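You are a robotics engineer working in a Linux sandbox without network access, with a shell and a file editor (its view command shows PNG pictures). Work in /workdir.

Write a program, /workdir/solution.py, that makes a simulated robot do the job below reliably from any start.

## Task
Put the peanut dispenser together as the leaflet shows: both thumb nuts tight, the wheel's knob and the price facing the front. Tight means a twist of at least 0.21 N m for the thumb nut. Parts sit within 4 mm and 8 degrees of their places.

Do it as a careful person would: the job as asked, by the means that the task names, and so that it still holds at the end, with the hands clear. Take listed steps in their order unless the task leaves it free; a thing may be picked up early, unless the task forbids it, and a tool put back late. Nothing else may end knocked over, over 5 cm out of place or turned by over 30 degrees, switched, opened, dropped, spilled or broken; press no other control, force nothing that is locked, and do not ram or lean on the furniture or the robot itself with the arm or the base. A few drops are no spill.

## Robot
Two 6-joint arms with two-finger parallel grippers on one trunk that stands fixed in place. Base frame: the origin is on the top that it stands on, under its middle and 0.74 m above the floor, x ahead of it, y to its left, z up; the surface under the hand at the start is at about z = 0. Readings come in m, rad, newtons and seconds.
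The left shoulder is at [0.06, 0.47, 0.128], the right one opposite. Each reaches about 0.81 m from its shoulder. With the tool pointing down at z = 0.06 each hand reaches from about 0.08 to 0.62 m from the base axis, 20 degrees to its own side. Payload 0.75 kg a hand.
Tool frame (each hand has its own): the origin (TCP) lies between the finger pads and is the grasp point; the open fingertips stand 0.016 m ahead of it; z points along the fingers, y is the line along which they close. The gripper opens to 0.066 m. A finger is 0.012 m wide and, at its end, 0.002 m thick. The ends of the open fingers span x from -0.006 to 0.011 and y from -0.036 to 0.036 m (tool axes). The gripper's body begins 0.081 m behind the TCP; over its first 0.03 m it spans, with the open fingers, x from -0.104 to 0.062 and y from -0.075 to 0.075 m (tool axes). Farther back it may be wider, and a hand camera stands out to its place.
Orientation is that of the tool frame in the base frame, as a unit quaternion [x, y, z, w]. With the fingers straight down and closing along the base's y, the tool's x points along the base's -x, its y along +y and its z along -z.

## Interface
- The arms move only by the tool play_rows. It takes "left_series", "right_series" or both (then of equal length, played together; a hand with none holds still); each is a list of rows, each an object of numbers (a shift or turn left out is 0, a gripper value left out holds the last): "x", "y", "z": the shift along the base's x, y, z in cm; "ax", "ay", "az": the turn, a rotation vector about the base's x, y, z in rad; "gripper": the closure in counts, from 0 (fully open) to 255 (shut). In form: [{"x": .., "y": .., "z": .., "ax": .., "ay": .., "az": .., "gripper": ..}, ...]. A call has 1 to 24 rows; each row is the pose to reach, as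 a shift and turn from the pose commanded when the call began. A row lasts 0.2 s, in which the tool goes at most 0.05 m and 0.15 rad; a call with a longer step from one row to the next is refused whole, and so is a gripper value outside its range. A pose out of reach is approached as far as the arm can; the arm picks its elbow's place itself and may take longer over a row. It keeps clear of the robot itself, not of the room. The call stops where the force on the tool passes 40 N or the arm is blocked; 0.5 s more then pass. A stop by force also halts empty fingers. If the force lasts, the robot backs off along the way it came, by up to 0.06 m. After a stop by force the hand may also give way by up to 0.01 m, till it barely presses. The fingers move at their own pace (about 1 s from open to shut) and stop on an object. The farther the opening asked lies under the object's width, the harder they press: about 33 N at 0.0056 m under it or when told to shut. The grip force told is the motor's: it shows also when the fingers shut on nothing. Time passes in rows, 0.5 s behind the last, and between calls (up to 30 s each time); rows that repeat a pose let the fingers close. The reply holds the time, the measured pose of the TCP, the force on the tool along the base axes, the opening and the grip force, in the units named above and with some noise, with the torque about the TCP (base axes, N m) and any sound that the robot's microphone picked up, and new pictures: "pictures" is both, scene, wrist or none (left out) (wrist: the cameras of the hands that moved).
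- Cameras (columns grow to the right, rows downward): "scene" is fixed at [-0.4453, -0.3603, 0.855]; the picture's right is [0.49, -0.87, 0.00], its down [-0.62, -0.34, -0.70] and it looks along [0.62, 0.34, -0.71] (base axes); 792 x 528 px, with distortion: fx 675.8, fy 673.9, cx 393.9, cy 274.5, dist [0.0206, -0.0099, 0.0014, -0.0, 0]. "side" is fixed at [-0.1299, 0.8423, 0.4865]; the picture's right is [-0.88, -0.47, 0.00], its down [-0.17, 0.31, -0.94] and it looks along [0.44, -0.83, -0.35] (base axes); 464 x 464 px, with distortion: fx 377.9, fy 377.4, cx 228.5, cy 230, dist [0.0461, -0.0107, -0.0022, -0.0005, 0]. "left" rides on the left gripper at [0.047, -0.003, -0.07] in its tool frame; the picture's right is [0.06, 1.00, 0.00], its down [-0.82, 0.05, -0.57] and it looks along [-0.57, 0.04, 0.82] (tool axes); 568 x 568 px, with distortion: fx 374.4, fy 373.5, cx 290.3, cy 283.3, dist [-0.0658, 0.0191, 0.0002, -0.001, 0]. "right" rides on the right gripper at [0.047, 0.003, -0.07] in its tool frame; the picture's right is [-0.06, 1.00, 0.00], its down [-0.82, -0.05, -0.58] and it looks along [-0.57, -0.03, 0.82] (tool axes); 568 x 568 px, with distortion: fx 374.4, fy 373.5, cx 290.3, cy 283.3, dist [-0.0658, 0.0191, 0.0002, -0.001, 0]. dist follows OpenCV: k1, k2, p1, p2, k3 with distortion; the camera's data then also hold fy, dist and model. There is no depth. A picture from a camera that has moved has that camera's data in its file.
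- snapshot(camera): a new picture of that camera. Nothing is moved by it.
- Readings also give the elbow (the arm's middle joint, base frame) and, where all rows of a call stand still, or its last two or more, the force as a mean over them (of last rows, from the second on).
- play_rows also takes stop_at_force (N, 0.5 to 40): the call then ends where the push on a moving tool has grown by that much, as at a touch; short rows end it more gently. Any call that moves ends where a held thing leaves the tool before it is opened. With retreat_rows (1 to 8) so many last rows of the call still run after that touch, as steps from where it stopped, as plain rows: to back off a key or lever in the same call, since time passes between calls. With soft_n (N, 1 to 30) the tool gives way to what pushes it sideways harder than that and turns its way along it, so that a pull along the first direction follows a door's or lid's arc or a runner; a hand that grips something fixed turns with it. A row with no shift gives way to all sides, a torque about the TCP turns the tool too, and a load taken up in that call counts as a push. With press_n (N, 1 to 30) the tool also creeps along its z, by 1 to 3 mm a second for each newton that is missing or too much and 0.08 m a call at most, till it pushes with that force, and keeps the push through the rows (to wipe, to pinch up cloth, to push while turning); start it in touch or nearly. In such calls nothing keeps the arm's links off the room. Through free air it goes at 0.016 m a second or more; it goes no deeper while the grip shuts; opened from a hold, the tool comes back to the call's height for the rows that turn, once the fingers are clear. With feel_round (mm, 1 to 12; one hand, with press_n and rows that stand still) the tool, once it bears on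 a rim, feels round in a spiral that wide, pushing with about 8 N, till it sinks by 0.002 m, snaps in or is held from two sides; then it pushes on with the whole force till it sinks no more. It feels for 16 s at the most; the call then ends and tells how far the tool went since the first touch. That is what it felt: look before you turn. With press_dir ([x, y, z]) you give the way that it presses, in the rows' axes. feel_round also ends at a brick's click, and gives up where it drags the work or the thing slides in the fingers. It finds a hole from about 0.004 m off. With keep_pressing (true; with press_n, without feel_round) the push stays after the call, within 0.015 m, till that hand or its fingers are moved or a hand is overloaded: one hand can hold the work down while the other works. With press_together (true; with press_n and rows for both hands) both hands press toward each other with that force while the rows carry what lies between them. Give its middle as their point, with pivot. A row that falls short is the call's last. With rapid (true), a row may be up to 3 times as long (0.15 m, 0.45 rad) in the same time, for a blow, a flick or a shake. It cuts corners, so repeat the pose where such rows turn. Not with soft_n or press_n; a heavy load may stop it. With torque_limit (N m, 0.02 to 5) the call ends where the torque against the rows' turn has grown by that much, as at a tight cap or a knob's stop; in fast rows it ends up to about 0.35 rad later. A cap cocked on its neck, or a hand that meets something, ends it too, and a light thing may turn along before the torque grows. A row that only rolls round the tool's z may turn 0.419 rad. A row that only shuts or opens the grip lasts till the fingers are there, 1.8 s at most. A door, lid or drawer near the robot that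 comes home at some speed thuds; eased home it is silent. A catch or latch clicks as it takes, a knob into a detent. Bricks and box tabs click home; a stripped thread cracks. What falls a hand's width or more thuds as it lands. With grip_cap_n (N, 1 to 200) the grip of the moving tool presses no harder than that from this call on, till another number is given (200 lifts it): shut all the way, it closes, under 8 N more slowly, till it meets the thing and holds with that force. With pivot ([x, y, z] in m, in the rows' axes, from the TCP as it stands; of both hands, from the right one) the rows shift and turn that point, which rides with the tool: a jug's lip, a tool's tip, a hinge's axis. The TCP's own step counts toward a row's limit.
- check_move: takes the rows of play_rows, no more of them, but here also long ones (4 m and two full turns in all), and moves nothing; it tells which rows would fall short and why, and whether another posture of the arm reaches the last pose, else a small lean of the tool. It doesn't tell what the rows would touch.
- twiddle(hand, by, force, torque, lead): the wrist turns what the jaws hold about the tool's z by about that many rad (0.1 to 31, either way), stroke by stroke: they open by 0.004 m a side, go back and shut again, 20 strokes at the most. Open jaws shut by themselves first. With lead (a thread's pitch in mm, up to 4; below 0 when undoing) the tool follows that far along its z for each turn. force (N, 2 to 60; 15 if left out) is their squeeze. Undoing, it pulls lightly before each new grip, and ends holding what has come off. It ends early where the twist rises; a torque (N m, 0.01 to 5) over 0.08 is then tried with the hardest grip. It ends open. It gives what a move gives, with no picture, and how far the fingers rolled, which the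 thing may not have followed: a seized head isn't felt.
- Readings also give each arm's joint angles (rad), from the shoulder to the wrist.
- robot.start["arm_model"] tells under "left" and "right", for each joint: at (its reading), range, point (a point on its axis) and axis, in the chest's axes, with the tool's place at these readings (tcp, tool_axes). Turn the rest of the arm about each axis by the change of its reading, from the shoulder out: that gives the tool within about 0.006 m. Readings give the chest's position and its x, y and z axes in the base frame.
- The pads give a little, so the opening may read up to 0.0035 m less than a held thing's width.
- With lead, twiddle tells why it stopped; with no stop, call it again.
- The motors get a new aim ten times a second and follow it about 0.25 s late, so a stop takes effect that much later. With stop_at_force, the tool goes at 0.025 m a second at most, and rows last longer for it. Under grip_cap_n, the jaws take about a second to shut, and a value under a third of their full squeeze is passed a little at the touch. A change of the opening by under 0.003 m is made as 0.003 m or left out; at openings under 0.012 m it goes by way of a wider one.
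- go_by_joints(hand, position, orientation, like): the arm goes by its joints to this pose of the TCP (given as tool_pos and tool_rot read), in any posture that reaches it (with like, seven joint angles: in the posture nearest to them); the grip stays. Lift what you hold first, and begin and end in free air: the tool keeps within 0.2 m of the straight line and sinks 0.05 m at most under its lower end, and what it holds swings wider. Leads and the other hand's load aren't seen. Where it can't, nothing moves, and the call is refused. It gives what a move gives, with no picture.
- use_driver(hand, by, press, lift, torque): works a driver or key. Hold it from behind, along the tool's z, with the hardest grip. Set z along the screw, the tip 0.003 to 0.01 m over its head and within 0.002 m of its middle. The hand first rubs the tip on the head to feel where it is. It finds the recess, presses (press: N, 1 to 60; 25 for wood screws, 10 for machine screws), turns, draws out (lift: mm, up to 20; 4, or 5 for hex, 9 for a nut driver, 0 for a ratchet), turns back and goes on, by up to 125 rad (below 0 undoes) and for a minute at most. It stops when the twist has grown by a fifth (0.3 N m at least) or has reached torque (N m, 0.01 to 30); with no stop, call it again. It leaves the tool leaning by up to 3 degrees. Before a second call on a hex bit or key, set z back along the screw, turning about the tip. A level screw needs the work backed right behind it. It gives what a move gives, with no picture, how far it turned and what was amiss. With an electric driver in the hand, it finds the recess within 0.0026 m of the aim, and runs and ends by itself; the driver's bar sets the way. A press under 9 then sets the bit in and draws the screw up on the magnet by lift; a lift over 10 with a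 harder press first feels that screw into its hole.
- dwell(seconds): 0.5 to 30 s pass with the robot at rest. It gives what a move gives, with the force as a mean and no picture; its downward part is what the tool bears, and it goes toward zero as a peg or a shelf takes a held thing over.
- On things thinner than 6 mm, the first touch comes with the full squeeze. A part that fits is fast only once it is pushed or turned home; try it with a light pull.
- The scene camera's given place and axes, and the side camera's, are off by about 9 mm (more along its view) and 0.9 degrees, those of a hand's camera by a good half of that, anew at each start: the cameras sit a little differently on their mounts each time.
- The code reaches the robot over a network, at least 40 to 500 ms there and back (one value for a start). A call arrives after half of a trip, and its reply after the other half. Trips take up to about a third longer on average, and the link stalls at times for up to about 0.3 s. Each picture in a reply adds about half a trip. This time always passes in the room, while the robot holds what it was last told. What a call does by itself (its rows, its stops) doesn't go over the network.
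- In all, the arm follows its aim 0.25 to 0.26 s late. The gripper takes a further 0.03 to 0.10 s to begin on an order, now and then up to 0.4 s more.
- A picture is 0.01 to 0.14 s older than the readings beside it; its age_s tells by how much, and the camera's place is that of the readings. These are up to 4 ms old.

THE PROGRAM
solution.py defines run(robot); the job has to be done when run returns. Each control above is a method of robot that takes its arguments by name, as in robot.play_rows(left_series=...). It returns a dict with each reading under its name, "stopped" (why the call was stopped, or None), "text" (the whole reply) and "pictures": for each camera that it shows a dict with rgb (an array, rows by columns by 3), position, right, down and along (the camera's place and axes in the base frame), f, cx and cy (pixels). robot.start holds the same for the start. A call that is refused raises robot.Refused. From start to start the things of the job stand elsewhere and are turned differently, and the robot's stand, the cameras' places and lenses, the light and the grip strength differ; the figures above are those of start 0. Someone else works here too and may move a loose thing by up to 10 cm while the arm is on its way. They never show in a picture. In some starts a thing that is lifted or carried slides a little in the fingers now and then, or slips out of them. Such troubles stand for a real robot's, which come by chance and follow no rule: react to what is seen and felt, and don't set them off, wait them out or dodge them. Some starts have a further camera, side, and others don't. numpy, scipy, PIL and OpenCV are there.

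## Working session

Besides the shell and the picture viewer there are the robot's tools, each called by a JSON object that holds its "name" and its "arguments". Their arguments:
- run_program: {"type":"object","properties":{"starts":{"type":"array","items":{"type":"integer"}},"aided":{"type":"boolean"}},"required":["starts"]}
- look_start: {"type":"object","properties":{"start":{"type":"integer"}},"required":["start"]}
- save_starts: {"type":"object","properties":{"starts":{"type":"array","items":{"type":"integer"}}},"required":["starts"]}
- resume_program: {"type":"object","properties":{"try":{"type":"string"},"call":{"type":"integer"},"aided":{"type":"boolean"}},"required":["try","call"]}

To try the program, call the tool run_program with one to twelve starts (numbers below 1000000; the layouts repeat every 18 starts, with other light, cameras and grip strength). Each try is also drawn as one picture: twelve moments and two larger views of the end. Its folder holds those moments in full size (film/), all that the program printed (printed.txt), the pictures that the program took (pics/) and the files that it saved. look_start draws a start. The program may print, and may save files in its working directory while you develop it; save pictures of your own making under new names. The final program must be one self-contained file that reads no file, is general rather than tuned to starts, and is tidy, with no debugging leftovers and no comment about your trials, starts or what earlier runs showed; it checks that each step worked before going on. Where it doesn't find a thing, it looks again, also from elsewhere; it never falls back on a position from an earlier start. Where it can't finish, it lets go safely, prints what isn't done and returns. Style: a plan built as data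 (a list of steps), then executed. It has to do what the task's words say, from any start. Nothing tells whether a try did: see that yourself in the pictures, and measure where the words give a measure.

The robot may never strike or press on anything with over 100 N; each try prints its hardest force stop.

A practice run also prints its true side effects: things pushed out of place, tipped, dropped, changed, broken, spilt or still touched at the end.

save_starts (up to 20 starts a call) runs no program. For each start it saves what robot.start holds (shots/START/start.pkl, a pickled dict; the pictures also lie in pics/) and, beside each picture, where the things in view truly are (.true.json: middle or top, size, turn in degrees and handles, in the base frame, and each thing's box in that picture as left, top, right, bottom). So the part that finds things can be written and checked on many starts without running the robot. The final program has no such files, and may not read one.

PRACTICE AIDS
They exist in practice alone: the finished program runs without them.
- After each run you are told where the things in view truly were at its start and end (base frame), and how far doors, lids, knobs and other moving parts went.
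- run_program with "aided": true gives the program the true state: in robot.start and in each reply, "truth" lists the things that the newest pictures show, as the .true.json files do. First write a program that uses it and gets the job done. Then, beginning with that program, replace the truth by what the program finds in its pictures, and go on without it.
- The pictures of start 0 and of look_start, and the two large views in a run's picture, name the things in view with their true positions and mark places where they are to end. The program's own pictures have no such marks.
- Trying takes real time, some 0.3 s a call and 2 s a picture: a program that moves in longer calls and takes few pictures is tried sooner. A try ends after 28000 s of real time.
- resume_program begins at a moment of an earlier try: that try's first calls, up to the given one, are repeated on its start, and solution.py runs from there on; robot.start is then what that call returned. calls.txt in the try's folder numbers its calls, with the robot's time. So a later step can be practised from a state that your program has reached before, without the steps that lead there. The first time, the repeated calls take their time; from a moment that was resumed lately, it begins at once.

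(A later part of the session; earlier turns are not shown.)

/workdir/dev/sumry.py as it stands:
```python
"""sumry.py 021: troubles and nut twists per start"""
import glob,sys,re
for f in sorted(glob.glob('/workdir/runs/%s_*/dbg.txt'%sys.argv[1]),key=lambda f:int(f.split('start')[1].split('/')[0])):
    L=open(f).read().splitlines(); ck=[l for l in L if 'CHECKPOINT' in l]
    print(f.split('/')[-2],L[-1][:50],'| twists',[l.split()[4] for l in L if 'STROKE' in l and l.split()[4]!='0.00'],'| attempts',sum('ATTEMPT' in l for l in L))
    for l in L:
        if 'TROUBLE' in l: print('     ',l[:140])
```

{"name": "run_program", "arguments": {"starts": [49,50,51,52,53,54,55,56,57,58,59,60]}}

```text
start 49: the program ran to its end; ended at 2514 s after 1361 calls; force stops 0; side effects: none; picture: runs/023_start49/film.png
truly, at the start (base frame, m): catch dish middle [0.24, 0.3, 0.009], turned -135.0 degrees; measuring cup middle [0.132, 0.101, 0.02], turned -96.0 degrees; dispenser bridge middle [0.424, 0.333, 0.022], turned -92.0 degrees; price plate middle [0.494, 0.33, 0.03], turned -92.0 degrees; dispenser spout middle [0.265, -0.121, 0.021], turned -100.0 degrees; wheel housing middle [0.152, -0.294, 0.025], turned 3.0 degrees; paddle wheel middle [0.414, -0.101, 0.017], turned -58.0 degrees; clear hopper middle [0.438, -0.267, 0.054], turned -48.0 degrees; hopper lid middle [0.32, -0.346, 0.017], turned -80.0 degrees; thumb nut middle [0.202, 0.091, 0.008], turned -70.0 degrees; thumb nut middle [0.173, 0.001, 0.008], turned -1.0 degrees; dispenser foot middle [0.33, 0.07, 0.054], turned -90.0 degrees; drying board middle [0.447, 0.332, 0.009], turned -92.0 degrees; peanut case middle [0.605, -0.26, 0.065], turned -95.0 degrees; dispenser leaflet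 middle [0.664, 0.39, 0.133], turned -85.0 degrees
truly, at the end (base frame, m): catch dish middle [0.34, 0.07, 0.023], turned -90.0 degrees; measuring cup middle [0.34, 0.069, 0.038], turned -41.0 degrees; dispenser bridge middle [0.339, 0.07, 0.092], turned -90.0 degrees; price plate middle [0.275, 0.132, 0.038], turned -90.0 degrees; dispenser spout middle [0.34, 0.069, 0.091], turned 90.0 degrees; wheel housing middle [0.34, 0.069, 0.129], turned 90.0 degrees; paddle wheel middle [0.333, 0.068, 0.138], turned -90.0 degrees; clear hopper middle [0.341, 0.068, 0.2], turned 90.0 degrees; hopper lid middle [0.341, 0.068, 0.263], turned 90.0 degrees; thumb nut middle [0.339, 0.141, 0.103], turned -165.0 degrees; thumb nut middle [0.339, 0.001, 0.103], turned -1.0 degrees; drying board middle [0.442, 0.332, 0.009], turned -92.0 degrees
While trying to set the dish between the foot's brackets: the left arm stopped: stopped in row 5 (left hand): the held thing left the tool; the commanded pose is now the measured one.
While trying to set the dish between the foot's brackets: let fall.
While trying to lay the bridge on the posts: let fall.
While trying to tighten the right thumb nut: the left arm stopped: stopped in row 4 (left hand): the held thing left the tool; the commanded pose is now the measured one.
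While trying to set the hopper in the housing: let fall.
While trying to put the lid on the hopper: the lid is not where it was.
While trying to put the lid on the hopper: the right arm stopped: stopped in row 4 (right hand): the held thing left the tool; the commanded pose is now the measured one.
The dispenser is put together.

start 50: the program ran to its end; ended at 2016 s after 1071 calls; force stops 0; side effects: none; picture: runs/023_start50/film.png
truly, at the start (base frame, m): catch dish middle [0.154, 0.18, 0.009], turned 49.0 degrees; measuring cup middle [0.104, 0.016, 0.02], turned -97.0 degrees; dispenser bridge middle [0.296, 0.16, 0.022], turned -85.0 degrees; price plate middle [0.365, 0.166, 0.03], turned -85.0 degrees; dispenser spout middle [0.01, -0.132, 0.021], turned 104.0 degrees; wheel housing middle [-0.015, -0.331, 0.025], turned 143.0 degrees; paddle wheel middle [0.301, -0.239, 0.017], turned -70.0 degrees; clear hopper middle [0.242, -0.343, 0.054], turned 167.0 degrees; hopper lid middle [0.317, -0.473, 0.017], turned 50.0 degrees; thumb nut middle [0.151, -0.086, 0.008], turned -10.0 degrees; thumb nut middle [0.16, -0.165, 0.008], turned 20.0 degrees; dispenser foot middle [0.28, -0.08, 0.054], turned -90.0 degrees; drying board middle [0.318, 0.162, 0.009], turned -85.0 degrees; peanut case middle [0.555, -0.41, 0.065], turned -95.0 degrees; dispenser leaflet middle [0.539, 0.256, 0.133], turned -87.0 degrees
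truly, at the end (base frame, m): catch dish middle [0.291, -0.079, 0.023], turned 90.0 degrees; measuring cup middle [0.291, -0.08, 0.038], turned -51.0 degrees; dispenser bridge middle [0.291, -0.08, 0.092], turned -90.0 degrees; price plate middle [0.226, -0.018, 0.038], turned -90.0 degrees; dispenser spout middle [0.291, -0.08, 0.091], turned 0.0 degrees; wheel housing middle [0.291, -0.08, 0.129], turned -90.0 degrees; paddle wheel middle [0.283, -0.079, 0.138], turned -90.0 degrees; clear hopper middle [0.292, -0.079, 0.2], turned 89.0 degrees; hopper lid middle [0.292, -0.08, 0.263], turned -91.0 degrees; thumb nut middle [0.29, -0.01, 0.103], turned 136.0 degrees; thumb nut middle [0.29, -0.15, 0.103], turned -76.0 degrees; peanut case middle [0.555, -0.41, 0.065], turned -95.0 degrees; dispenser leaflet middle [0.539, 0.256, 0.133], turned -87.0 degrees; drying board middle [0.317, 0.162, 0.009], turned -85.0 degrees
While trying to stand the cup in the dish: let fall.
While trying to hang the spout in the bridge: let fall.
While trying to put the lid on the hopper: let fall.
The dispenser is put together.

start 51: the program ran to its end; ended at 2357 s after 1238 calls; force stops 0; side effects: none; picture: runs/023_start51/film.png
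truly, at the start (base frame, m): catch dish middle [0.131, 0.113, 0.009], turned 166.0 degrees; measuring cup middle [0.455, -0.119, 0.02], turned -162.0 degrees; dispenser bridge middle [0.309, 0.198, 0.022], turned -80.0 degrees; price plate middle [0.378, 0.209, 0.03], turned -80.0 degrees; dispenser spout middle [0.163, -0.122, 0.021], turned -78.0 degrees; wheel housing middle [0.063, -0.286, 0.025], turned 63.0 degrees; paddle wheel middle [0.288, -0.229, 0.017], turned 124.0 degrees; clear hopper middle [0.436, -0.246, 0.054], turned -133.0 degrees; hopper lid middle [0.319, -0.459, 0.017], turned -92.0 degrees; thumb nut middle [0.2, -0.002, 0.008], turned -99.0 degrees; thumb nut middle [0.149, -0.027, 0.008], turned 15.0 degrees; dispenser foot middle [0.33, -0.03, 0.054], turned -90.0 degrees; drying board middle [0.331, 0.201, 0.009], turned -80.0 degrees; dispenser leaflet middle [0.611, 0.237, 0.133], turned -93.0 degrees; peanut case middle [0.605, -0.36, 0.065], turned -95.0 degrees
truly, at the end (base frame, m): catch dish middle [0.34, -0.029, 0.023], turned -90.0 degrees; measuring cup middle [0.34, -0.029, 0.038], turned 65.0 degrees; dispenser bridge middle [0.34, -0.03, 0.092], turned -90.0 degrees; price plate middle [0.276, 0.032, 0.038], turned -90.0 degrees; dispenser spout middle [0.34, -0.029, 0.091], turned 90.0 degrees; wheel housing middle [0.34, -0.029, 0.129], turned -90.0 degrees; paddle wheel middle [0.332, -0.029, 0.138], turned -91.0 degrees; clear hopper middle [0.341, -0.029, 0.2], turned 90.0 degrees; hopper lid middle [0.341, -0.029, 0.263], turned 90.0 degrees; thumb nut middle [0.34, 0.04, 0.103], turned -123.0 degrees; thumb nut middle [0.34, -0.1, 0.103], turned -159.0 degrees; drying board middle [0.331, 0.201, 0.009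], turned -80.0 degrees; peanut case middle [0.605, -0.36, 0.065], turned -95.0 degrees
While trying to stand the cup in the dish: let fall.
While trying to hang the spout in the bridge: let fall.
While trying to set the housing in the spout: let fall.
While trying to set the hopper in the housing: the hopper is not where it was.
The dispenser is put together.

start 52: the program ran to its end; ended at 1864 s after 980 calls; force stops 0; side effects: none; picture: runs/023_start52/film.png
truly, at the start (base frame, m): catch dish middle [0.098, 0.092, 0.009], turned 171.0 degrees; measuring cup middle [0.151, -0.298, 0.02], turned 48.0 degrees; dispenser bridge middle [0.278, 0.2, 0.022], turned -61.0 degrees; price plate middle [0.339, 0.234, 0.03], turned -61.0 degrees; dispenser spout middle [0.436, -0.191, 0.021], turned -26.0 degrees; wheel housing middle [0.207, -0.377, 0.025], turned 86.0 degrees; paddle wheel middle [0.141, -0.191, 0.017], turned -75.0 degrees; clear hopper middle [0.388, -0.35, 0.054], turned -100.0 degrees; hopper lid middle [0.363, -0.519, 0.017], turned -74.0 degrees; thumb nut middle [0.135, 0.002, 0.008], turned -100.0 degrees; thumb nut middle [0.124, -0.116, 0.008], turned 90.0 degrees; peanut case middle [0.555, -0.41, 0.065], turned -95.0 degrees; dispenser foot middle [0.28, -0.08, 0.054], turned -90.0 degrees; dispenser leaflet middle [0.56, 0.186, 0.133], turned -102.0 degrees; drying board middle [0.297, 0.211, 0.009], turned -61.0 degrees
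truly, at the end (base frame, m): catch dish middle [0.29, -0.08, 0.023], turned 90.0 degrees; measuring cup middle [0.29, -0.077, 0.038], turned -105.0 degrees; dispenser bridge middle [0.29, -0.079, 0.092], turned 90.0 degrees; price plate middle [0.226, -0.018, 0.038], turned -90.0 degrees; dispenser spout middle [0.29, -0.08, 0.091], turned -180.0 degrees; wheel housing middle [0.289, -0.08, 0.129], turned -90.0 degrees; paddle wheel middle [0.281, -0.08, 0.138], turned -90.0 degrees; clear hopper middle [0.29, -0.08, 0.2], turned 90.0 degrees; hopper lid middle [0.29, -0.08, 0.263], turned -90.0 degrees; thumb nut middle [0.29, -0.15, 0.103], turned 148.0 degrees; thumb nut middle [0.29, -0.01, 0.103], turned -93.0 degrees; peanut case middle [0.555, -0.41, 0.065], turned -95.0 degrees; drying board middle [0.298, 0.211, 0.009], turned -61.0 degrees
While trying to stand the cup in the dish: let fall.
While trying to lay the bridge on the posts: let fall.
While trying to lay the wheel in the notches, knob to the front: let fall.
The dispenser is put together.

start 53: the program ran to its end; ended at 2370 s after 1123 calls; force stops 0; side effects: none; picture: runs/023_start53/film.png
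truly, at the start (base frame, m): catch dish middle [0.073, 0.206, 0.009], turned 136.0 degrees; measuring cup middle [0.144, -0.004, 0.02], turned -89.0 degrees; dispenser bridge middle [0.245, 0.19, 0.022], turned -104.0 degrees; price plate middle [0.313, 0.173, 0.03], turned -104.0 degrees; dispenser spout middle [0.115, -0.313, 0.021], turned -24.0 degrees; wheel housing middle [0.305, -0.34, 0.025], turned -101.0 degrees; paddle wheel middle [0.268, -0.229, 0.017], turned -91.0 degrees; clear hopper middle [0.413, -0.316, 0.054], turned -100.0 degrees; hopper lid middle [0.24, -0.497, 0.017], turned 3.0 degrees; thumb nut middle [0.138, -0.079, 0.008], turned 25.0 degrees; thumb nut middle [0.115, -0.136, 0.008], turned 13.0 degrees; peanut case middle [0.555, -0.41, 0.065], turned -95.0 degrees; dispenser foot middle [0.28, -0.08, 0.054], turned -90.0 degrees; dispenser leaflet middle [0.6, 0.171, 0.133], turned -88.0 degrees; drying board middle [0.267, 0.185, 0.009], turned -104.0 degrees
truly, at the end (base frame, m): catch dish middle [0.291, -0.08, 0.023], turned 90.0 degrees; measuring cup middle [0.29, -0.078, 0.038], turned -30.0 degrees; dispenser bridge middle [0.291, -0.081, 0.092], turned 90.0 degrees; price plate middle [0.226, -0.018, 0.038], turned -90.0 degrees; dispenser spout middle [0.29, -0.081, 0.091], turned 180.0 degrees; wheel housing middle [0.29, -0.081, 0.129], turned 90.0 degrees; paddle wheel middle [0.282, -0.08, 0.138], turned -90.0 degrees; clear hopper middle [0.29, -0.081, 0.2], turned -90.0 degrees; hopper lid middle [0.29, -0.081, 0.263], turned -90.0 degrees; thumb nut middle [0.29, -0.01, 0.103], turned -131.0 degrees; thumb nut middle [0.29, -0.15, 0.103], turned -86.0 degrees; peanut case middle [0.555, -0.41, 0.065],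 turned -95.0 degrees; drying board middle [0.268, 0.185, 0.009], turned -104.0 degrees
While trying to lay the bridge on the posts: let fall.
While trying to tighten the left thumb nut: let fall.
While trying to tighten the right thumb nut: the nut is not where it was.
While trying to hang the spout in the bridge: let fall.
The dispenser is put together.

start 54: the program ran to its end; ended at 1962 s after 1087 calls; force stops 0; side effects: none; picture: runs/023_start54/film.png
truly, at the start (base frame, m): catch dish middle [0.112, 0.116, 0.009], turned -136.0 degrees; measuring cup middle [0.151, -0.255, 0.02], turned 17.0 degrees; dispenser bridge middle [0.286, 0.174, 0.022], turned -92.0 degrees; price plate middle [0.356, 0.171, 0.03], turned -92.0 degrees; dispenser spout middle [0.509, -0.112, 0.021], turned 99.0 degrees; wheel housing middle [0.038, -0.282, 0.025], turned -108.0 degrees; paddle wheel middle [0.297, -0.225, 0.017], turned 101.0 degrees; clear hopper middle [0.386, -0.381, 0.054], turned 68.0 degrees; hopper lid middle [0.213, -0.414, 0.017], turned -53.0 degrees; thumb nut middle [0.119, -0.015, 0.008], turned 30.0 degrees; thumb nut middle [0.138, -0.18, 0.008], turned 104.0 degrees; dispenser foot middle [0.28, -0.08, 0.054], turned -90.0 degrees; drying board middle [0.308, 0.173, 0.009], turned -92.0 degrees; peanut case middle [0.555, -0.41, 0.065], turned -95.0 degrees; dispenser leaflet middle [0.553, 0.233, 0.133], turned -109.0 degrees
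truly, at the end (base frame, m): catch dish middle [0.29, -0.08, 0.023], turned -90.0 degrees; measuring cup middle [0.29, -0.08, 0.038], turned 59.0 degrees; dispenser bridge middle [0.29, -0.081, 0.092], turned -90.0 degrees; price plate middle [0.226, -0.018, 0.038], turned -90.0 degrees; dispenser spout middle [0.29, -0.08, 0.091], turned 180.0 degrees; wheel housing middle [0.29, -0.08, 0.129], turned -90.0 degrees; paddle wheel middle [0.282, -0.08, 0.138], turned -90.0 degrees; clear hopper middle [0.29, -0.08, 0.2], turned -91.0 degrees; hopper lid middle [0.29, -0.08, 0.263], turned 89.0 degrees; thumb nut middle [0.29, -0.15, 0.103], turned -100.0 degrees; thumb nut middle [0.29, -0.01, 0.103], turned -55.0 degrees; peanut case middle [0.555, -0.41, 0.065], turned -95.0 degrees; dispenser leaflet middle [0.553, 0.233, 0.133], turned -109.0 degrees; drying board middle [0.311, 0.173, 0.009], turned -92.0 degrees
While trying to stand the cup in the dish: let fall.
While trying to tighten the left thumb nut: let fall.
While trying to put the lid on the hopper: let fall.
The dispenser is put together.

start 55: the program ran to its end; ended at 2582 s after 1403 calls; force stops 0; side effects: none; picture: runs/023_start55/film.png
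truly, at the start (base frame, m): catch dish middle [0.179, 0.127, 0.009], turned -137.0 degrees; measuring cup middle [0.219, -0.208, 0.02], turned 114.0 degrees; dispenser bridge middle [0.379, 0.223, 0.022], turned -112.0 degrees; price plate middle [0.443, 0.196, 0.03], turned -112.0 degrees; dispenser spout middle [0.141, -0.214, 0.021], turned -86.0 degrees; wheel housing middle [0.269, -0.385, 0.025], turned 130.0 degrees; paddle wheel middle [0.312, -0.212, 0.017], turned 157.0 degrees; clear hopper middle [0.468, -0.127, 0.054], turned 90.0 degrees; hopper lid middle [0.42, -0.344, 0.017], turned -142.0 degrees; thumb nut middle [0.184, 0.022, 0.008], turned -22.0 degrees; thumb nut middle [0.2, -0.074, 0.008], turned 35.0 degrees; dispenser foot middle [0.33, -0.03, 0.054], turned -90.0 degrees; drying board middle [0.4, 0.214, 0.009], turned -112.0 degrees; peanut case middle [0.605, -0.36, 0.065], turned -95.0 degrees; dispenser leaflet middle [0.636, 0.292, 0.133], turned -93.0 degrees
truly, at the end (base frame, m): catch dish middle [0.339, -0.03, 0.023], turned 90.0 degrees; measuring cup middle [0.341, -0.028, 0.038], turned 0.0 degrees; dispenser bridge middle [0.34, -0.03, 0.092], turned -90.0 degrees; price plate middle [0.276, 0.032, 0.038], turned -90.0 degrees; dispenser spout middle [0.34, -0.03, 0.091], turned -91.0 degrees; wheel housing middle [0.341, -0.029, 0.129], turned -91.0 degrees; paddle wheel middle [0.333, -0.029, 0.138], turned -90.0 degrees; clear hopper middle [0.341, -0.029, 0.2], turned 89.0 degrees; hopper lid middle [0.342, -0.028, 0.263], turned -91.0 degrees; thumb nut middle [0.34, -0.1, 0.103], turned -32.0 degrees; thumb nut middle [0.34, 0.04, 0.103], turned 17.0 degrees; drying board middle [0.397, 0.215, 0.009], turned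 -112.0 degrees; peanut case middle [0.605, -0.36, 0.065], turned -95.0 degrees
While trying to set the dish between the foot's brackets: the dish is not where it was.
While trying to tighten the left thumb nut: let fall.
While trying to hang the spout in the bridge: let fall.
While trying to put the lid on the hopper: let fall.
The dispenser is put together.

start 56: the program ran to its end; ended at 2330 s after 1173 calls; force stops 0; side effects: none; picture: runs/023_start56/film.png
truly, at the start (base frame, m): catch dish middle [0.373, 0.137, 0.009], turned 62.0 degrees; measuring cup middle [0.176, -0.228, 0.02], turned -8.0 degrees; dispenser bridge middle [0.207, 0.197, 0.022], turned -86.0 degrees; price plate middle [0.277, 0.202, 0.03], turned -86.0 degrees; dispenser spout middle [0.495, -0.169, 0.021], turned -108.0 degrees; wheel housing middle [0.159, -0.349, 0.025], turned -160.0 degrees; paddle wheel middle [0.267, -0.267, 0.017], turned -104.0 degrees; clear hopper middle [0.34, -0.401, 0.054], turned 112.0 degrees; hopper lid middle [0.213, -0.526, 0.017], turned -106.0 degrees; thumb nut middle [0.098, -0.009, 0.008], turned -58.0 degrees; thumb nut middle [0.178, -0.093, 0.008], turned 2.0 degrees; dispenser foot middle [0.28, -0.08, 0.054], turned -90.0 degrees; peanut case middle [0.555, -0.41, 0.065], turned -95.0 degrees; drying board middle [0.229, 0.198, 0.009], turned -86.0 degrees; dispenser leaflet middle [0.595, 0.152, 0.133], turned -87.0 degrees
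truly, at the end (base frame, m): catch dish middle [0.291, -0.079, 0.023], turned 90.0 degrees; measuring cup middle [0.289, -0.08, 0.038], turned -67.0 degrees; dispenser bridge middle [0.291, -0.08, 0.092], turned 90.0 degrees; price plate middle [0.226, -0.018, 0.038], turned -90.0 degrees; dispenser spout middle [0.29, -0.08, 0.091], turned -90.0 degrees; wheel housing middle [0.29, -0.08, 0.129], turned 89.0 degrees; paddle wheel middle [0.147, -0.154, 0.019], turned 45.0 degrees; clear hopper middle [0.214, -0.299, 0.028], turned 81.0 degrees; hopper lid middle [0.351, -0.595, 0.017], turned 43.0 degrees; thumb nut middle [0.29, -0.15, 0.103], turned 156.0 degrees; thumb nut middle [0.29, -0.01, 0.103], turned 82.0 degrees; peanut case middle [0.555, -0.41, 0.065], turned -95.0 degrees; drying board middle [0.229, 0.199, 0.009], turned -86.0 degrees
While trying to set the dish between the foot's brackets: let fall.
While trying to hang the spout in the bridge: let fall.
While trying to put the lid on the hopper: let fall.
While trying to look the work over: not in its seat: the wheel.
While trying to lay the wheel in the notches, knob to the front: the right arm has no clear way.
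While trying to lay the wheel in the notches, knob to the front: the right arm has no clear way.
While trying to lay the wheel in the notches, knob to the front: not in its seat: the lid.
While trying to lay the wheel in the notches, knob to the front: not in its seat: the hopper.
While trying to lay the wheel in the notches, knob to the front: the right arm has no clear way.
While trying to lay the wheel in the notches, knob to the front: the right arm has no clear way.
Giving up: the right arm has no clear way.
While leaving: the wheel is not where it was.
Not done: lay the wheel in the notches, knob to the front.
Not done: set the hopper in the housing.
Not done: put the lid on the hopper.

start 57: the program ran to its end; ended at 2321 s after 1283 calls; force stops 0; side effects: none; picture: runs/023_start57/film.png
truly, at the start (base frame, m): catch dish middle [0.088, 0.106, 0.009], turned -54.0 degrees; measuring cup middle [0.021, -0.231, 0.02], turned -41.0 degrees; dispenser bridge middle [0.27, 0.176, 0.022], turned -83.0 degrees; price plate middle [0.339, 0.185, 0.03], turned -83.0 degrees; dispenser spout middle [0.368, -0.265, 0.021], turned -107.0 degrees; wheel housing middle [0.48, -0.188, 0.025], turned -117.0 degrees; paddle wheel middle [0.266, -0.253, 0.017], turned 43.0 degrees; clear hopper middle [0.393, -0.417, 0.054], turned -89.0 degrees; hopper lid middle [0.228, -0.388, 0.017], turned -59.0 degrees; thumb nut middle [0.111, -0.007, 0.008], turned -45.0 degrees; thumb nut middle [0.113, -0.144, 0.008], turned 13.0 degrees; peanut case middle [0.555, -0.41, 0.065], turned -95.0 degrees; dispenser leaflet middle [0.528, 0.246, 0.133], turned -77.0 degrees; dispenser foot middle [0.28, -0.08, 0.054], turned -90.0 degrees; drying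 board middle [0.292, 0.179, 0.009], turned -83.0 degrees
truly, at the end (base frame, m): catch dish middle [0.29, -0.079, 0.023], turned -90.0 degrees; measuring cup middle [0.29, -0.079, 0.038], turned -173.0 degrees; dispenser bridge middle [0.29, -0.081, 0.092], turned -90.0 degrees; price plate middle [0.226, -0.018, 0.038], turned -90.0 degrees; dispenser spout middle [0.29, -0.081, 0.091], turned 90.0 degrees; wheel housing middle [0.29, -0.082, 0.129], turned -90.0 degrees; paddle wheel middle [0.118, -0.121, 0.017], turned -136.0 degrees; clear hopper middle [0.27, -0.402, 0.028], turned 150.0 degrees; hopper lid middle [0.411, -0.392, 0.017], turned -49.0 degrees; thumb nut middle [0.29, -0.15, 0.103], turned -165.0 degrees; thumb nut middle [0.29, -0.01, 0.103], turned -158.0 degrees; peanut case middle [0.555, -0.41, 0.065], turned -95.0 degrees; dispenser leaflet middle [0.528, 0.246, 0.133], turned -77.0 degrees; drying board middle [0.288, 0.179, 0.009], turned -82.0 degrees
While trying to set the dish between the foot's brackets: let fall.
While trying to stand the cup in the dish: let fall.
While trying to lay the wheel in the notches, knob to the front: let fall.
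While trying to lay the wheel in the notches, knob to the front: the right arm stopped: stopped in row 5 (right hand): the held thing left the tool; the commanded pose is now the measured one.
While trying to look the work over: not in its seat: the wheel.
While trying to lay the wheel in the notches, knob to the front: the right arm has no clear way.
While trying to lay the wheel in the notches, knob to the front: the right arm has no clear way.
While trying to lay the wheel in the notches, knob to the front: not in its seat: the hopper, the lid.
While trying to lay the wheel in the notches, knob to the front: the right arm has no clear way.
Giving up: the right arm has no clear way.
Not done: lay the wheel in the notches, knob to the front.
Not done: set the hopper in the housing.
Not done: put the lid on the hopper.

start 58: the program ran to its end; ended at 2222 s after 1096 calls; force stops 0; side effects: none; picture: runs/023_start58/film.png
truly, at the start (base frame, m): catch dish middle [0.117, 0.173, 0.009], turned -37.0 degrees; measuring cup middle [0.157, 0.001, 0.02], turned -110.0 degrees; dispenser bridge middle [0.294, 0.191, 0.022], turned -75.0 degrees; price plate middle [0.362, 0.209, 0.03], turned -75.0 degrees; dispenser spout middle [0.172, -0.245, 0.021], turned 111.0 degrees; wheel housing middle [-0.009, -0.332, 0.025], turned 3.0 degrees; paddle wheel middle [0.314, -0.23, 0.017], turned -75.0 degrees; clear hopper middle [0.361, -0.405, 0.054], turned 71.0 degrees; hopper lid middle [0.224, -0.48, 0.017], turned -84.0 degrees; thumb nut middle [0.147, -0.083, 0.008], turned 9.0 degrees; thumb nut middle [0.142, -0.161, 0.008], turned -4.0 degrees; peanut case middle [0.555, -0.41, 0.065], turned -95.0 degrees; drying board middle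 [0.316, 0.197, 0.009], turned -75.0 degrees; dispenser leaflet middle [0.557, 0.131, 0.133], turned -96.0 degrees
truly, at the end (base frame, m): catch dish middle [0.291, -0.079, 0.023], turned -90.0 degrees; measuring cup middle [0.291, -0.079, 0.038], turned -22.0 degrees; dispenser bridge middle [0.29, -0.08, 0.092], turned 90.0 degrees; price plate middle [0.226, -0.019, 0.038], turned -90.0 degrees; dispenser spout middle [0.29, -0.08, 0.091], turned 0.0 degrees; wheel housing middle [0.29, -0.08, 0.129], turned -89.0 degrees; paddle wheel middle [0.283, -0.079, 0.138], turned -89.0 degrees; clear hopper middle [0.29, -0.08, 0.2], turned -89.0 degrees; hopper lid middle [0.29, -0.08, 0.263], turned 91.0 degrees; thumb nut middle [0.29, -0.01, 0.103], turned -174.0 degrees; thumb nut middle [0.291, -0.15, 0.103], turned 87.0 degrees; peanut case middle [0.555, -0.41, 0.065], turned -95.0 degrees; drying board middle [0.315, 0.197, 0.009], turned -75.0 degrees
While trying to set the dish between the foot's brackets: let fall.
While trying to set the dish between the foot's brackets: the dish is not where it was.
While trying to tighten the left thumb nut: let fall.
While trying to set the housing in the spout: let fall.
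The dispenser is put together.

start 59: the program ran to its end; ended at 2190 s after 1072 calls; force stops 0; side effects: none; picture: runs/023_start59/film.png
truly, at the start (base frame, m): catch dish middle [0.264, 0.258, 0.009], turned 171.0 degrees; measuring cup middle [0.261, 0.13, 0.02], turned 178.0 degrees; dispenser bridge middle [0.385, 0.203, 0.022], turned -84.0 degrees; price plate middle [0.454, 0.211, 0.03], turned -84.0 degrees; dispenser spout middle [0.136, -0.289, 0.021], turned 27.0 degrees; wheel housing middle [0.455, -0.318, 0.025], turned -148.0 degrees; paddle wheel middle [0.265, -0.224, 0.017], turned 51.0 degrees; clear hopper middle [0.345, -0.412, 0.054], turned -94.0 degrees; hopper lid middle [0.495, -0.152, 0.017], turned -45.0 degrees; thumb nut middle [0.213, -0.003, 0.008], turned -2.0 degrees; thumb nut middle [0.154, -0.093, 0.008], turned 176.0 degrees; dispenser foot middle [0.33, -0.03, 0.054], turned -90.0 degrees; drying board middle [0.407, 0.205, 0.009], turned -84.0 degrees; peanut case middle [0.605, -0.36, 0.065], turned -95.0 degrees; dispenser leaflet middle [0.605, 0.148, 0.133], turned -91.0 degrees
truly, at the end (base frame, m): catch dish middle [0.339, -0.03, 0.023], turned 90.0 degrees; measuring cup middle [0.34, -0.028, 0.038], turned -14.0 degrees; dispenser bridge middle [0.34, -0.03, 0.092], turned -90.0 degrees; price plate middle [0.454, 0.211, 0.03], turned -84.0 degrees; dispenser spout middle [0.34, -0.03, 0.091], turned -90.0 degrees; wheel housing middle [0.34, -0.03, 0.129], turned -90.0 degrees; paddle wheel middle [0.332, -0.03, 0.138], turned -90.0 degrees; clear hopper middle [0.461, -0.423, 0.028], turned -89.0 degrees; hopper lid middle [0.495, -0.152, 0.017], turned -45.0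 degrees; thumb nut middle [0.34, 0.04, 0.103], turned -43.0 degrees; thumb nut middle [0.34, -0.1, 0.103], turned 68.0 degrees; peanut case middle [0.605, -0.36, 0.065], turned -95.0 degrees; drying board middle [0.407, 0.205, 0.009], turned -84.0 degrees
While trying to set the dish between the foot's brackets: let fall.
While trying to lay the bridge on the posts: let fall.
While trying to set the hopper in the housing: let fall.
While trying to set the hopper in the housing: the fingers missed the hopper.
While trying to set the hopper in the housing: the fingers missed the hopper.
While trying to set the hopper in the housing: the fingers missed the hopper.
While trying to set the hopper in the housing: the fingers missed the hopper.
While trying to set the hopper in the housing: the fingers missed the hopper.
Giving up: the fingers missed the hopper.
Not done: set the hopper in the housing.
Not done: put the lid on the hopper.
Not done: stand the price plate in its slot, price to the front.

start 60: the program ran to its end; ended at 2075 s after 923 calls; force stops 0; side effects: none; picture: runs/023_start60/film.png
truly, at the start (base frame, m): catch dish middle [0.143, 0.197, 0.009], turned 43.0 degrees; measuring cup middle [0.148, 0.033, 0.02], turned 162.0 degrees; dispenser bridge middle [0.306, 0.178, 0.022], turned -87.0 degrees; price plate middle [0.376, 0.181, 0.03], turned -87.0 degrees; dispenser spout middle [0.411, -0.054, 0.021], turned -108.0 degrees; wheel housing middle [0.466, -0.212, 0.025], turned -41.0 degrees; paddle wheel middle [0.216, -0.263, 0.017], turned -177.0 degrees; clear hopper middle [0.369, -0.366, 0.054], turned -93.0 degrees; hopper lid middle [0.233, -0.441, 0.017], turned 131.0 degrees; thumb nut middle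 [0.164, -0.074, 0.008], turned 34.0 degrees; thumb nut middle [0.106, -0.09, 0.008], turned -132.0 degrees; drying board middle [0.328, 0.179, 0.009], turned -87.0 degrees; dispenser foot middle [0.28, -0.08, 0.054], turned -90.0 degrees; dispenser leaflet middle [0.585, 0.137, 0.133], turned -85.0 degrees; peanut case middle [0.555, -0.41, 0.065], turned -95.0 degrees
truly, at the end (base frame, m): catch dish middle [0.29, -0.08, 0.023], turned 90.0 degrees; measuring cup middle [0.29, -0.08, 0.038], turned -138.0 degrees; dispenser bridge middle [0.289, -0.079, 0.092], turned -90.0 degrees; price plate middle [0.376, 0.181, 0.03], turned -87.0 degrees; dispenser spout middle [0.289, -0.079, 0.091], turned -90.0 degrees; wheel housing middle [0.289, -0.079, 0.129], turned 90.0 degrees; paddle wheel middle [0.282, -0.079, 0.138], turned -90.0 degrees; clear hopper middle [0.394, -0.292, 0.028], turned -93.0 degrees; hopper lid middle [0.233, -0.441, 0.017], turned 131.0 degrees; thumb nut middle [0.29, -0.01, 0.103], turned 73.0 degrees; thumb nut middle [0.29, -0.15, 0.103], turned 117.0 degrees; peanut case middle [0.555, -0.41, 0.065], turned -95.0 degrees; drying board middle [0.328, 0.179, 0.009], turned -87.0 degrees
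While trying to set the housing in the spout: let fall.
While trying to set the hopper in the housing: let fall.
While trying to set the hopper in the housing: the fingers missed the hopper.
While trying to set the hopper in the housing: the fingers missed the hopper.
While trying to set the hopper in the housing: the fingers missed the hopper.
While trying to set the hopper in the housing: the hopper is not where it was.
While trying to set the hopper in the housing: the fingers missed the hopper.
Giving up: the fingers missed the hopper.
Not done: set the hopper in the housing.
Not done: put the lid on the hopper.
Not done: stand the price plate in its slot, price to the front.
```

```bash
cd /workdir && ls && wc -l src/* && python dev/sumry.py 023 | head -120
```

```text
backup
dev
falls
pics
runs
shots
solution.py
src
start0
v
  112 src/10_geometry.py
  226 src/20_shapes.py
  177 src/30_vision.py
  283 src/40_arm.py
   92 src/50_plan.py
  325 src/60_world.py
  167 src/65_finder.py
   52 src/70_calibration.py
  601 src/80_job.py
 2035 total
023_start49 [1361 2514s] END real 3053s cpu 291s | twists ['0.29', '0.29'] | attempts 21
      [65 146s] TROUBLE the left arm stopped: stopped in row 5 (left hand): the held thing left the tool; the commanded pose is now the measured o
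      [100 236s] TROUBLE let fall
      [250 473s] TROUBLE let fall
      [508 957s] TROUBLE the left arm stopped: stopped in row 4 (left hand): the held thing left the tool; the commanded pose is now the measured 
      [990 1786s] TROUBLE let fall
      [1150 2117s] TROUBLE the lid is not where it was
      [1190 2203s] TROUBLE the right arm stopped: stopped in row 4 (right hand): the held thing left the tool; the commanded pose is now the measu
023_start50 [1071 2016s] END real 2560s cpu 194s | twists ['0.34', '0.32'] | attempts 16
      [151 285s] TROUBLE let fall
      [671 1242s] TROUBLE let fall
      [942 1752s] TROUBLE let fall
023_start51 [1238 2357s] END real 3103s cpu 357s | twists ['0.38', '0.44'] | attempts 19
      [154 302s] TROUBLE let fall
      [755 1371s] TROUBLE let fall
      [835 1566s] TROUBLE let fall
      [988 1876s] TROUBLE the hopper is not where it was
023_start52 [980 1864s] END real 2337s cpu 127s | twists ['0.36', '0.33'] | attempts 20
      [105 218s] TROUBLE let fall
      [200 410s] TROUBLE let fall
      [703 1357s] TROUBLE let fall
023_start53 [1123 2370s] END real 2843s cpu 179s | twists ['0.39', '0.33'] | attempts 20
      [219 439s] TROUBLE let fall
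      [366 734s] TROUBLE let fall
      [574 1200s] TROUBLE the nut is not where it was
      [754 1621s] TROUBLE let fall
023_start54 [1087 1962s] END real 2469s cpu 134s | twists ['0.40', '0.40'] | attempts 19
      [112 233s] TROUBLE let fall
      [351 627s] TROUBLE let fall
      [913 1671s] TROUBLE let fall
023_start55 [1403 2582s] END real 3341s cpu 277s | twists ['0.43', '0.41'] | attempts 38
      [50 134s] TROUBLE the dish is not where it was
      [396 678s] TROUBLE let fall
      [746 1402s] TROUBLE let fall
      [1184 2224s] TROUBLE let fall
023_start56 [1173 2330s] END real 2889s cpu 238s | twists ['0.34', '0.33'] | attempts 16
      [67 154s] TROUBLE let fall
      [603 1180s] TROUBLE let fall
      [844 1643s] TROUBLE let fall
      [993 1940s] TROUBLE not in its seat: the wheel
      [1019 1993s] TROUBLE the right arm has no clear way
      [1023 1998s] TROUBLE the right arm has no clear way
      [1063 2100s] TROUBLE not in its seat: the lid
      [1082 2165s] TROUBLE not in its seat: the hopper
      [1108 2214s] TROUBLE the right arm has no clear way
      [1155 2302s] TROUBLE the right arm has no clear way
023_start57 [1283 2321s] END real 2871s cpu 183s | twists ['0.37', '0.38'] | attempts 21
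      [72 154s] TROUBLE let fall
      [174 335s] TROUBLE let fall
      [827 1454s] TROUBLE let fall
      [866 1540s] TROUBLE the right arm stopped: stopped in row 5 (right hand): the held thing left the tool; the commanded pose is now the measur
      [1157 2043s] TROUBLE not in its seat: the wheel
      [1189 2111s] TROUBLE the right arm has no clear way
      [1193 2116s] TROUBLE the right arm has no clear way
      [1231 2212s] TROUBLE not in its seat: the hopper, the lid
      [1258 2275s] TROUBLE the right arm has no clear way
023_start58 [1096 2222s] END real 2764s cpu 201s | twists ['0.35', '0.36'] | attempts 17
      [66 154s] TROUBLE let fall
      [87 224s] TROUBLE the dish is not where it was
      [317 650s] TROUBLE let fall
      [774 1603s] TROUBLE let fall
023_start59 [1072 2190s] END real 2799s cpu 330s | twists ['0.34', '0.41'] | attempts 19
      [63 156s] TROUBLE let fall
      [306 613s] TROUBLE let fall
      [888 1721s] TROUBLE let fall
      [956 1981s] TROUBLE the fingers missed the hopper
      [981 2028s] TROUBLE the fingers missed the hopper
      [1006 2075s] TROUBLE the fingers missed the hopper
      [1035 2126s] TROUBLE the fingers missed the hopper
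      [1065 2178s] TROUBLE the fingers missed the hopper
023_start60 [923 2075s] END real 2750s cpu 367s | twists ['0.34', '0.33'] | attempts 12
      [600 1206s] TROUBLE let fall
      [729 1480s] TROUBLE let fall
      [771 1642s] TROUBLE the fingers missed the hopper
      [810 1727s] TROUBLE the fingers missed the hopper
      [844 1807s] TROUBLE the fingers missed the hopper
      [870 1887s] TROUBLE the hopper is not where it was
      [915 2058s] TROUBLE the fingers missed the hopper
```

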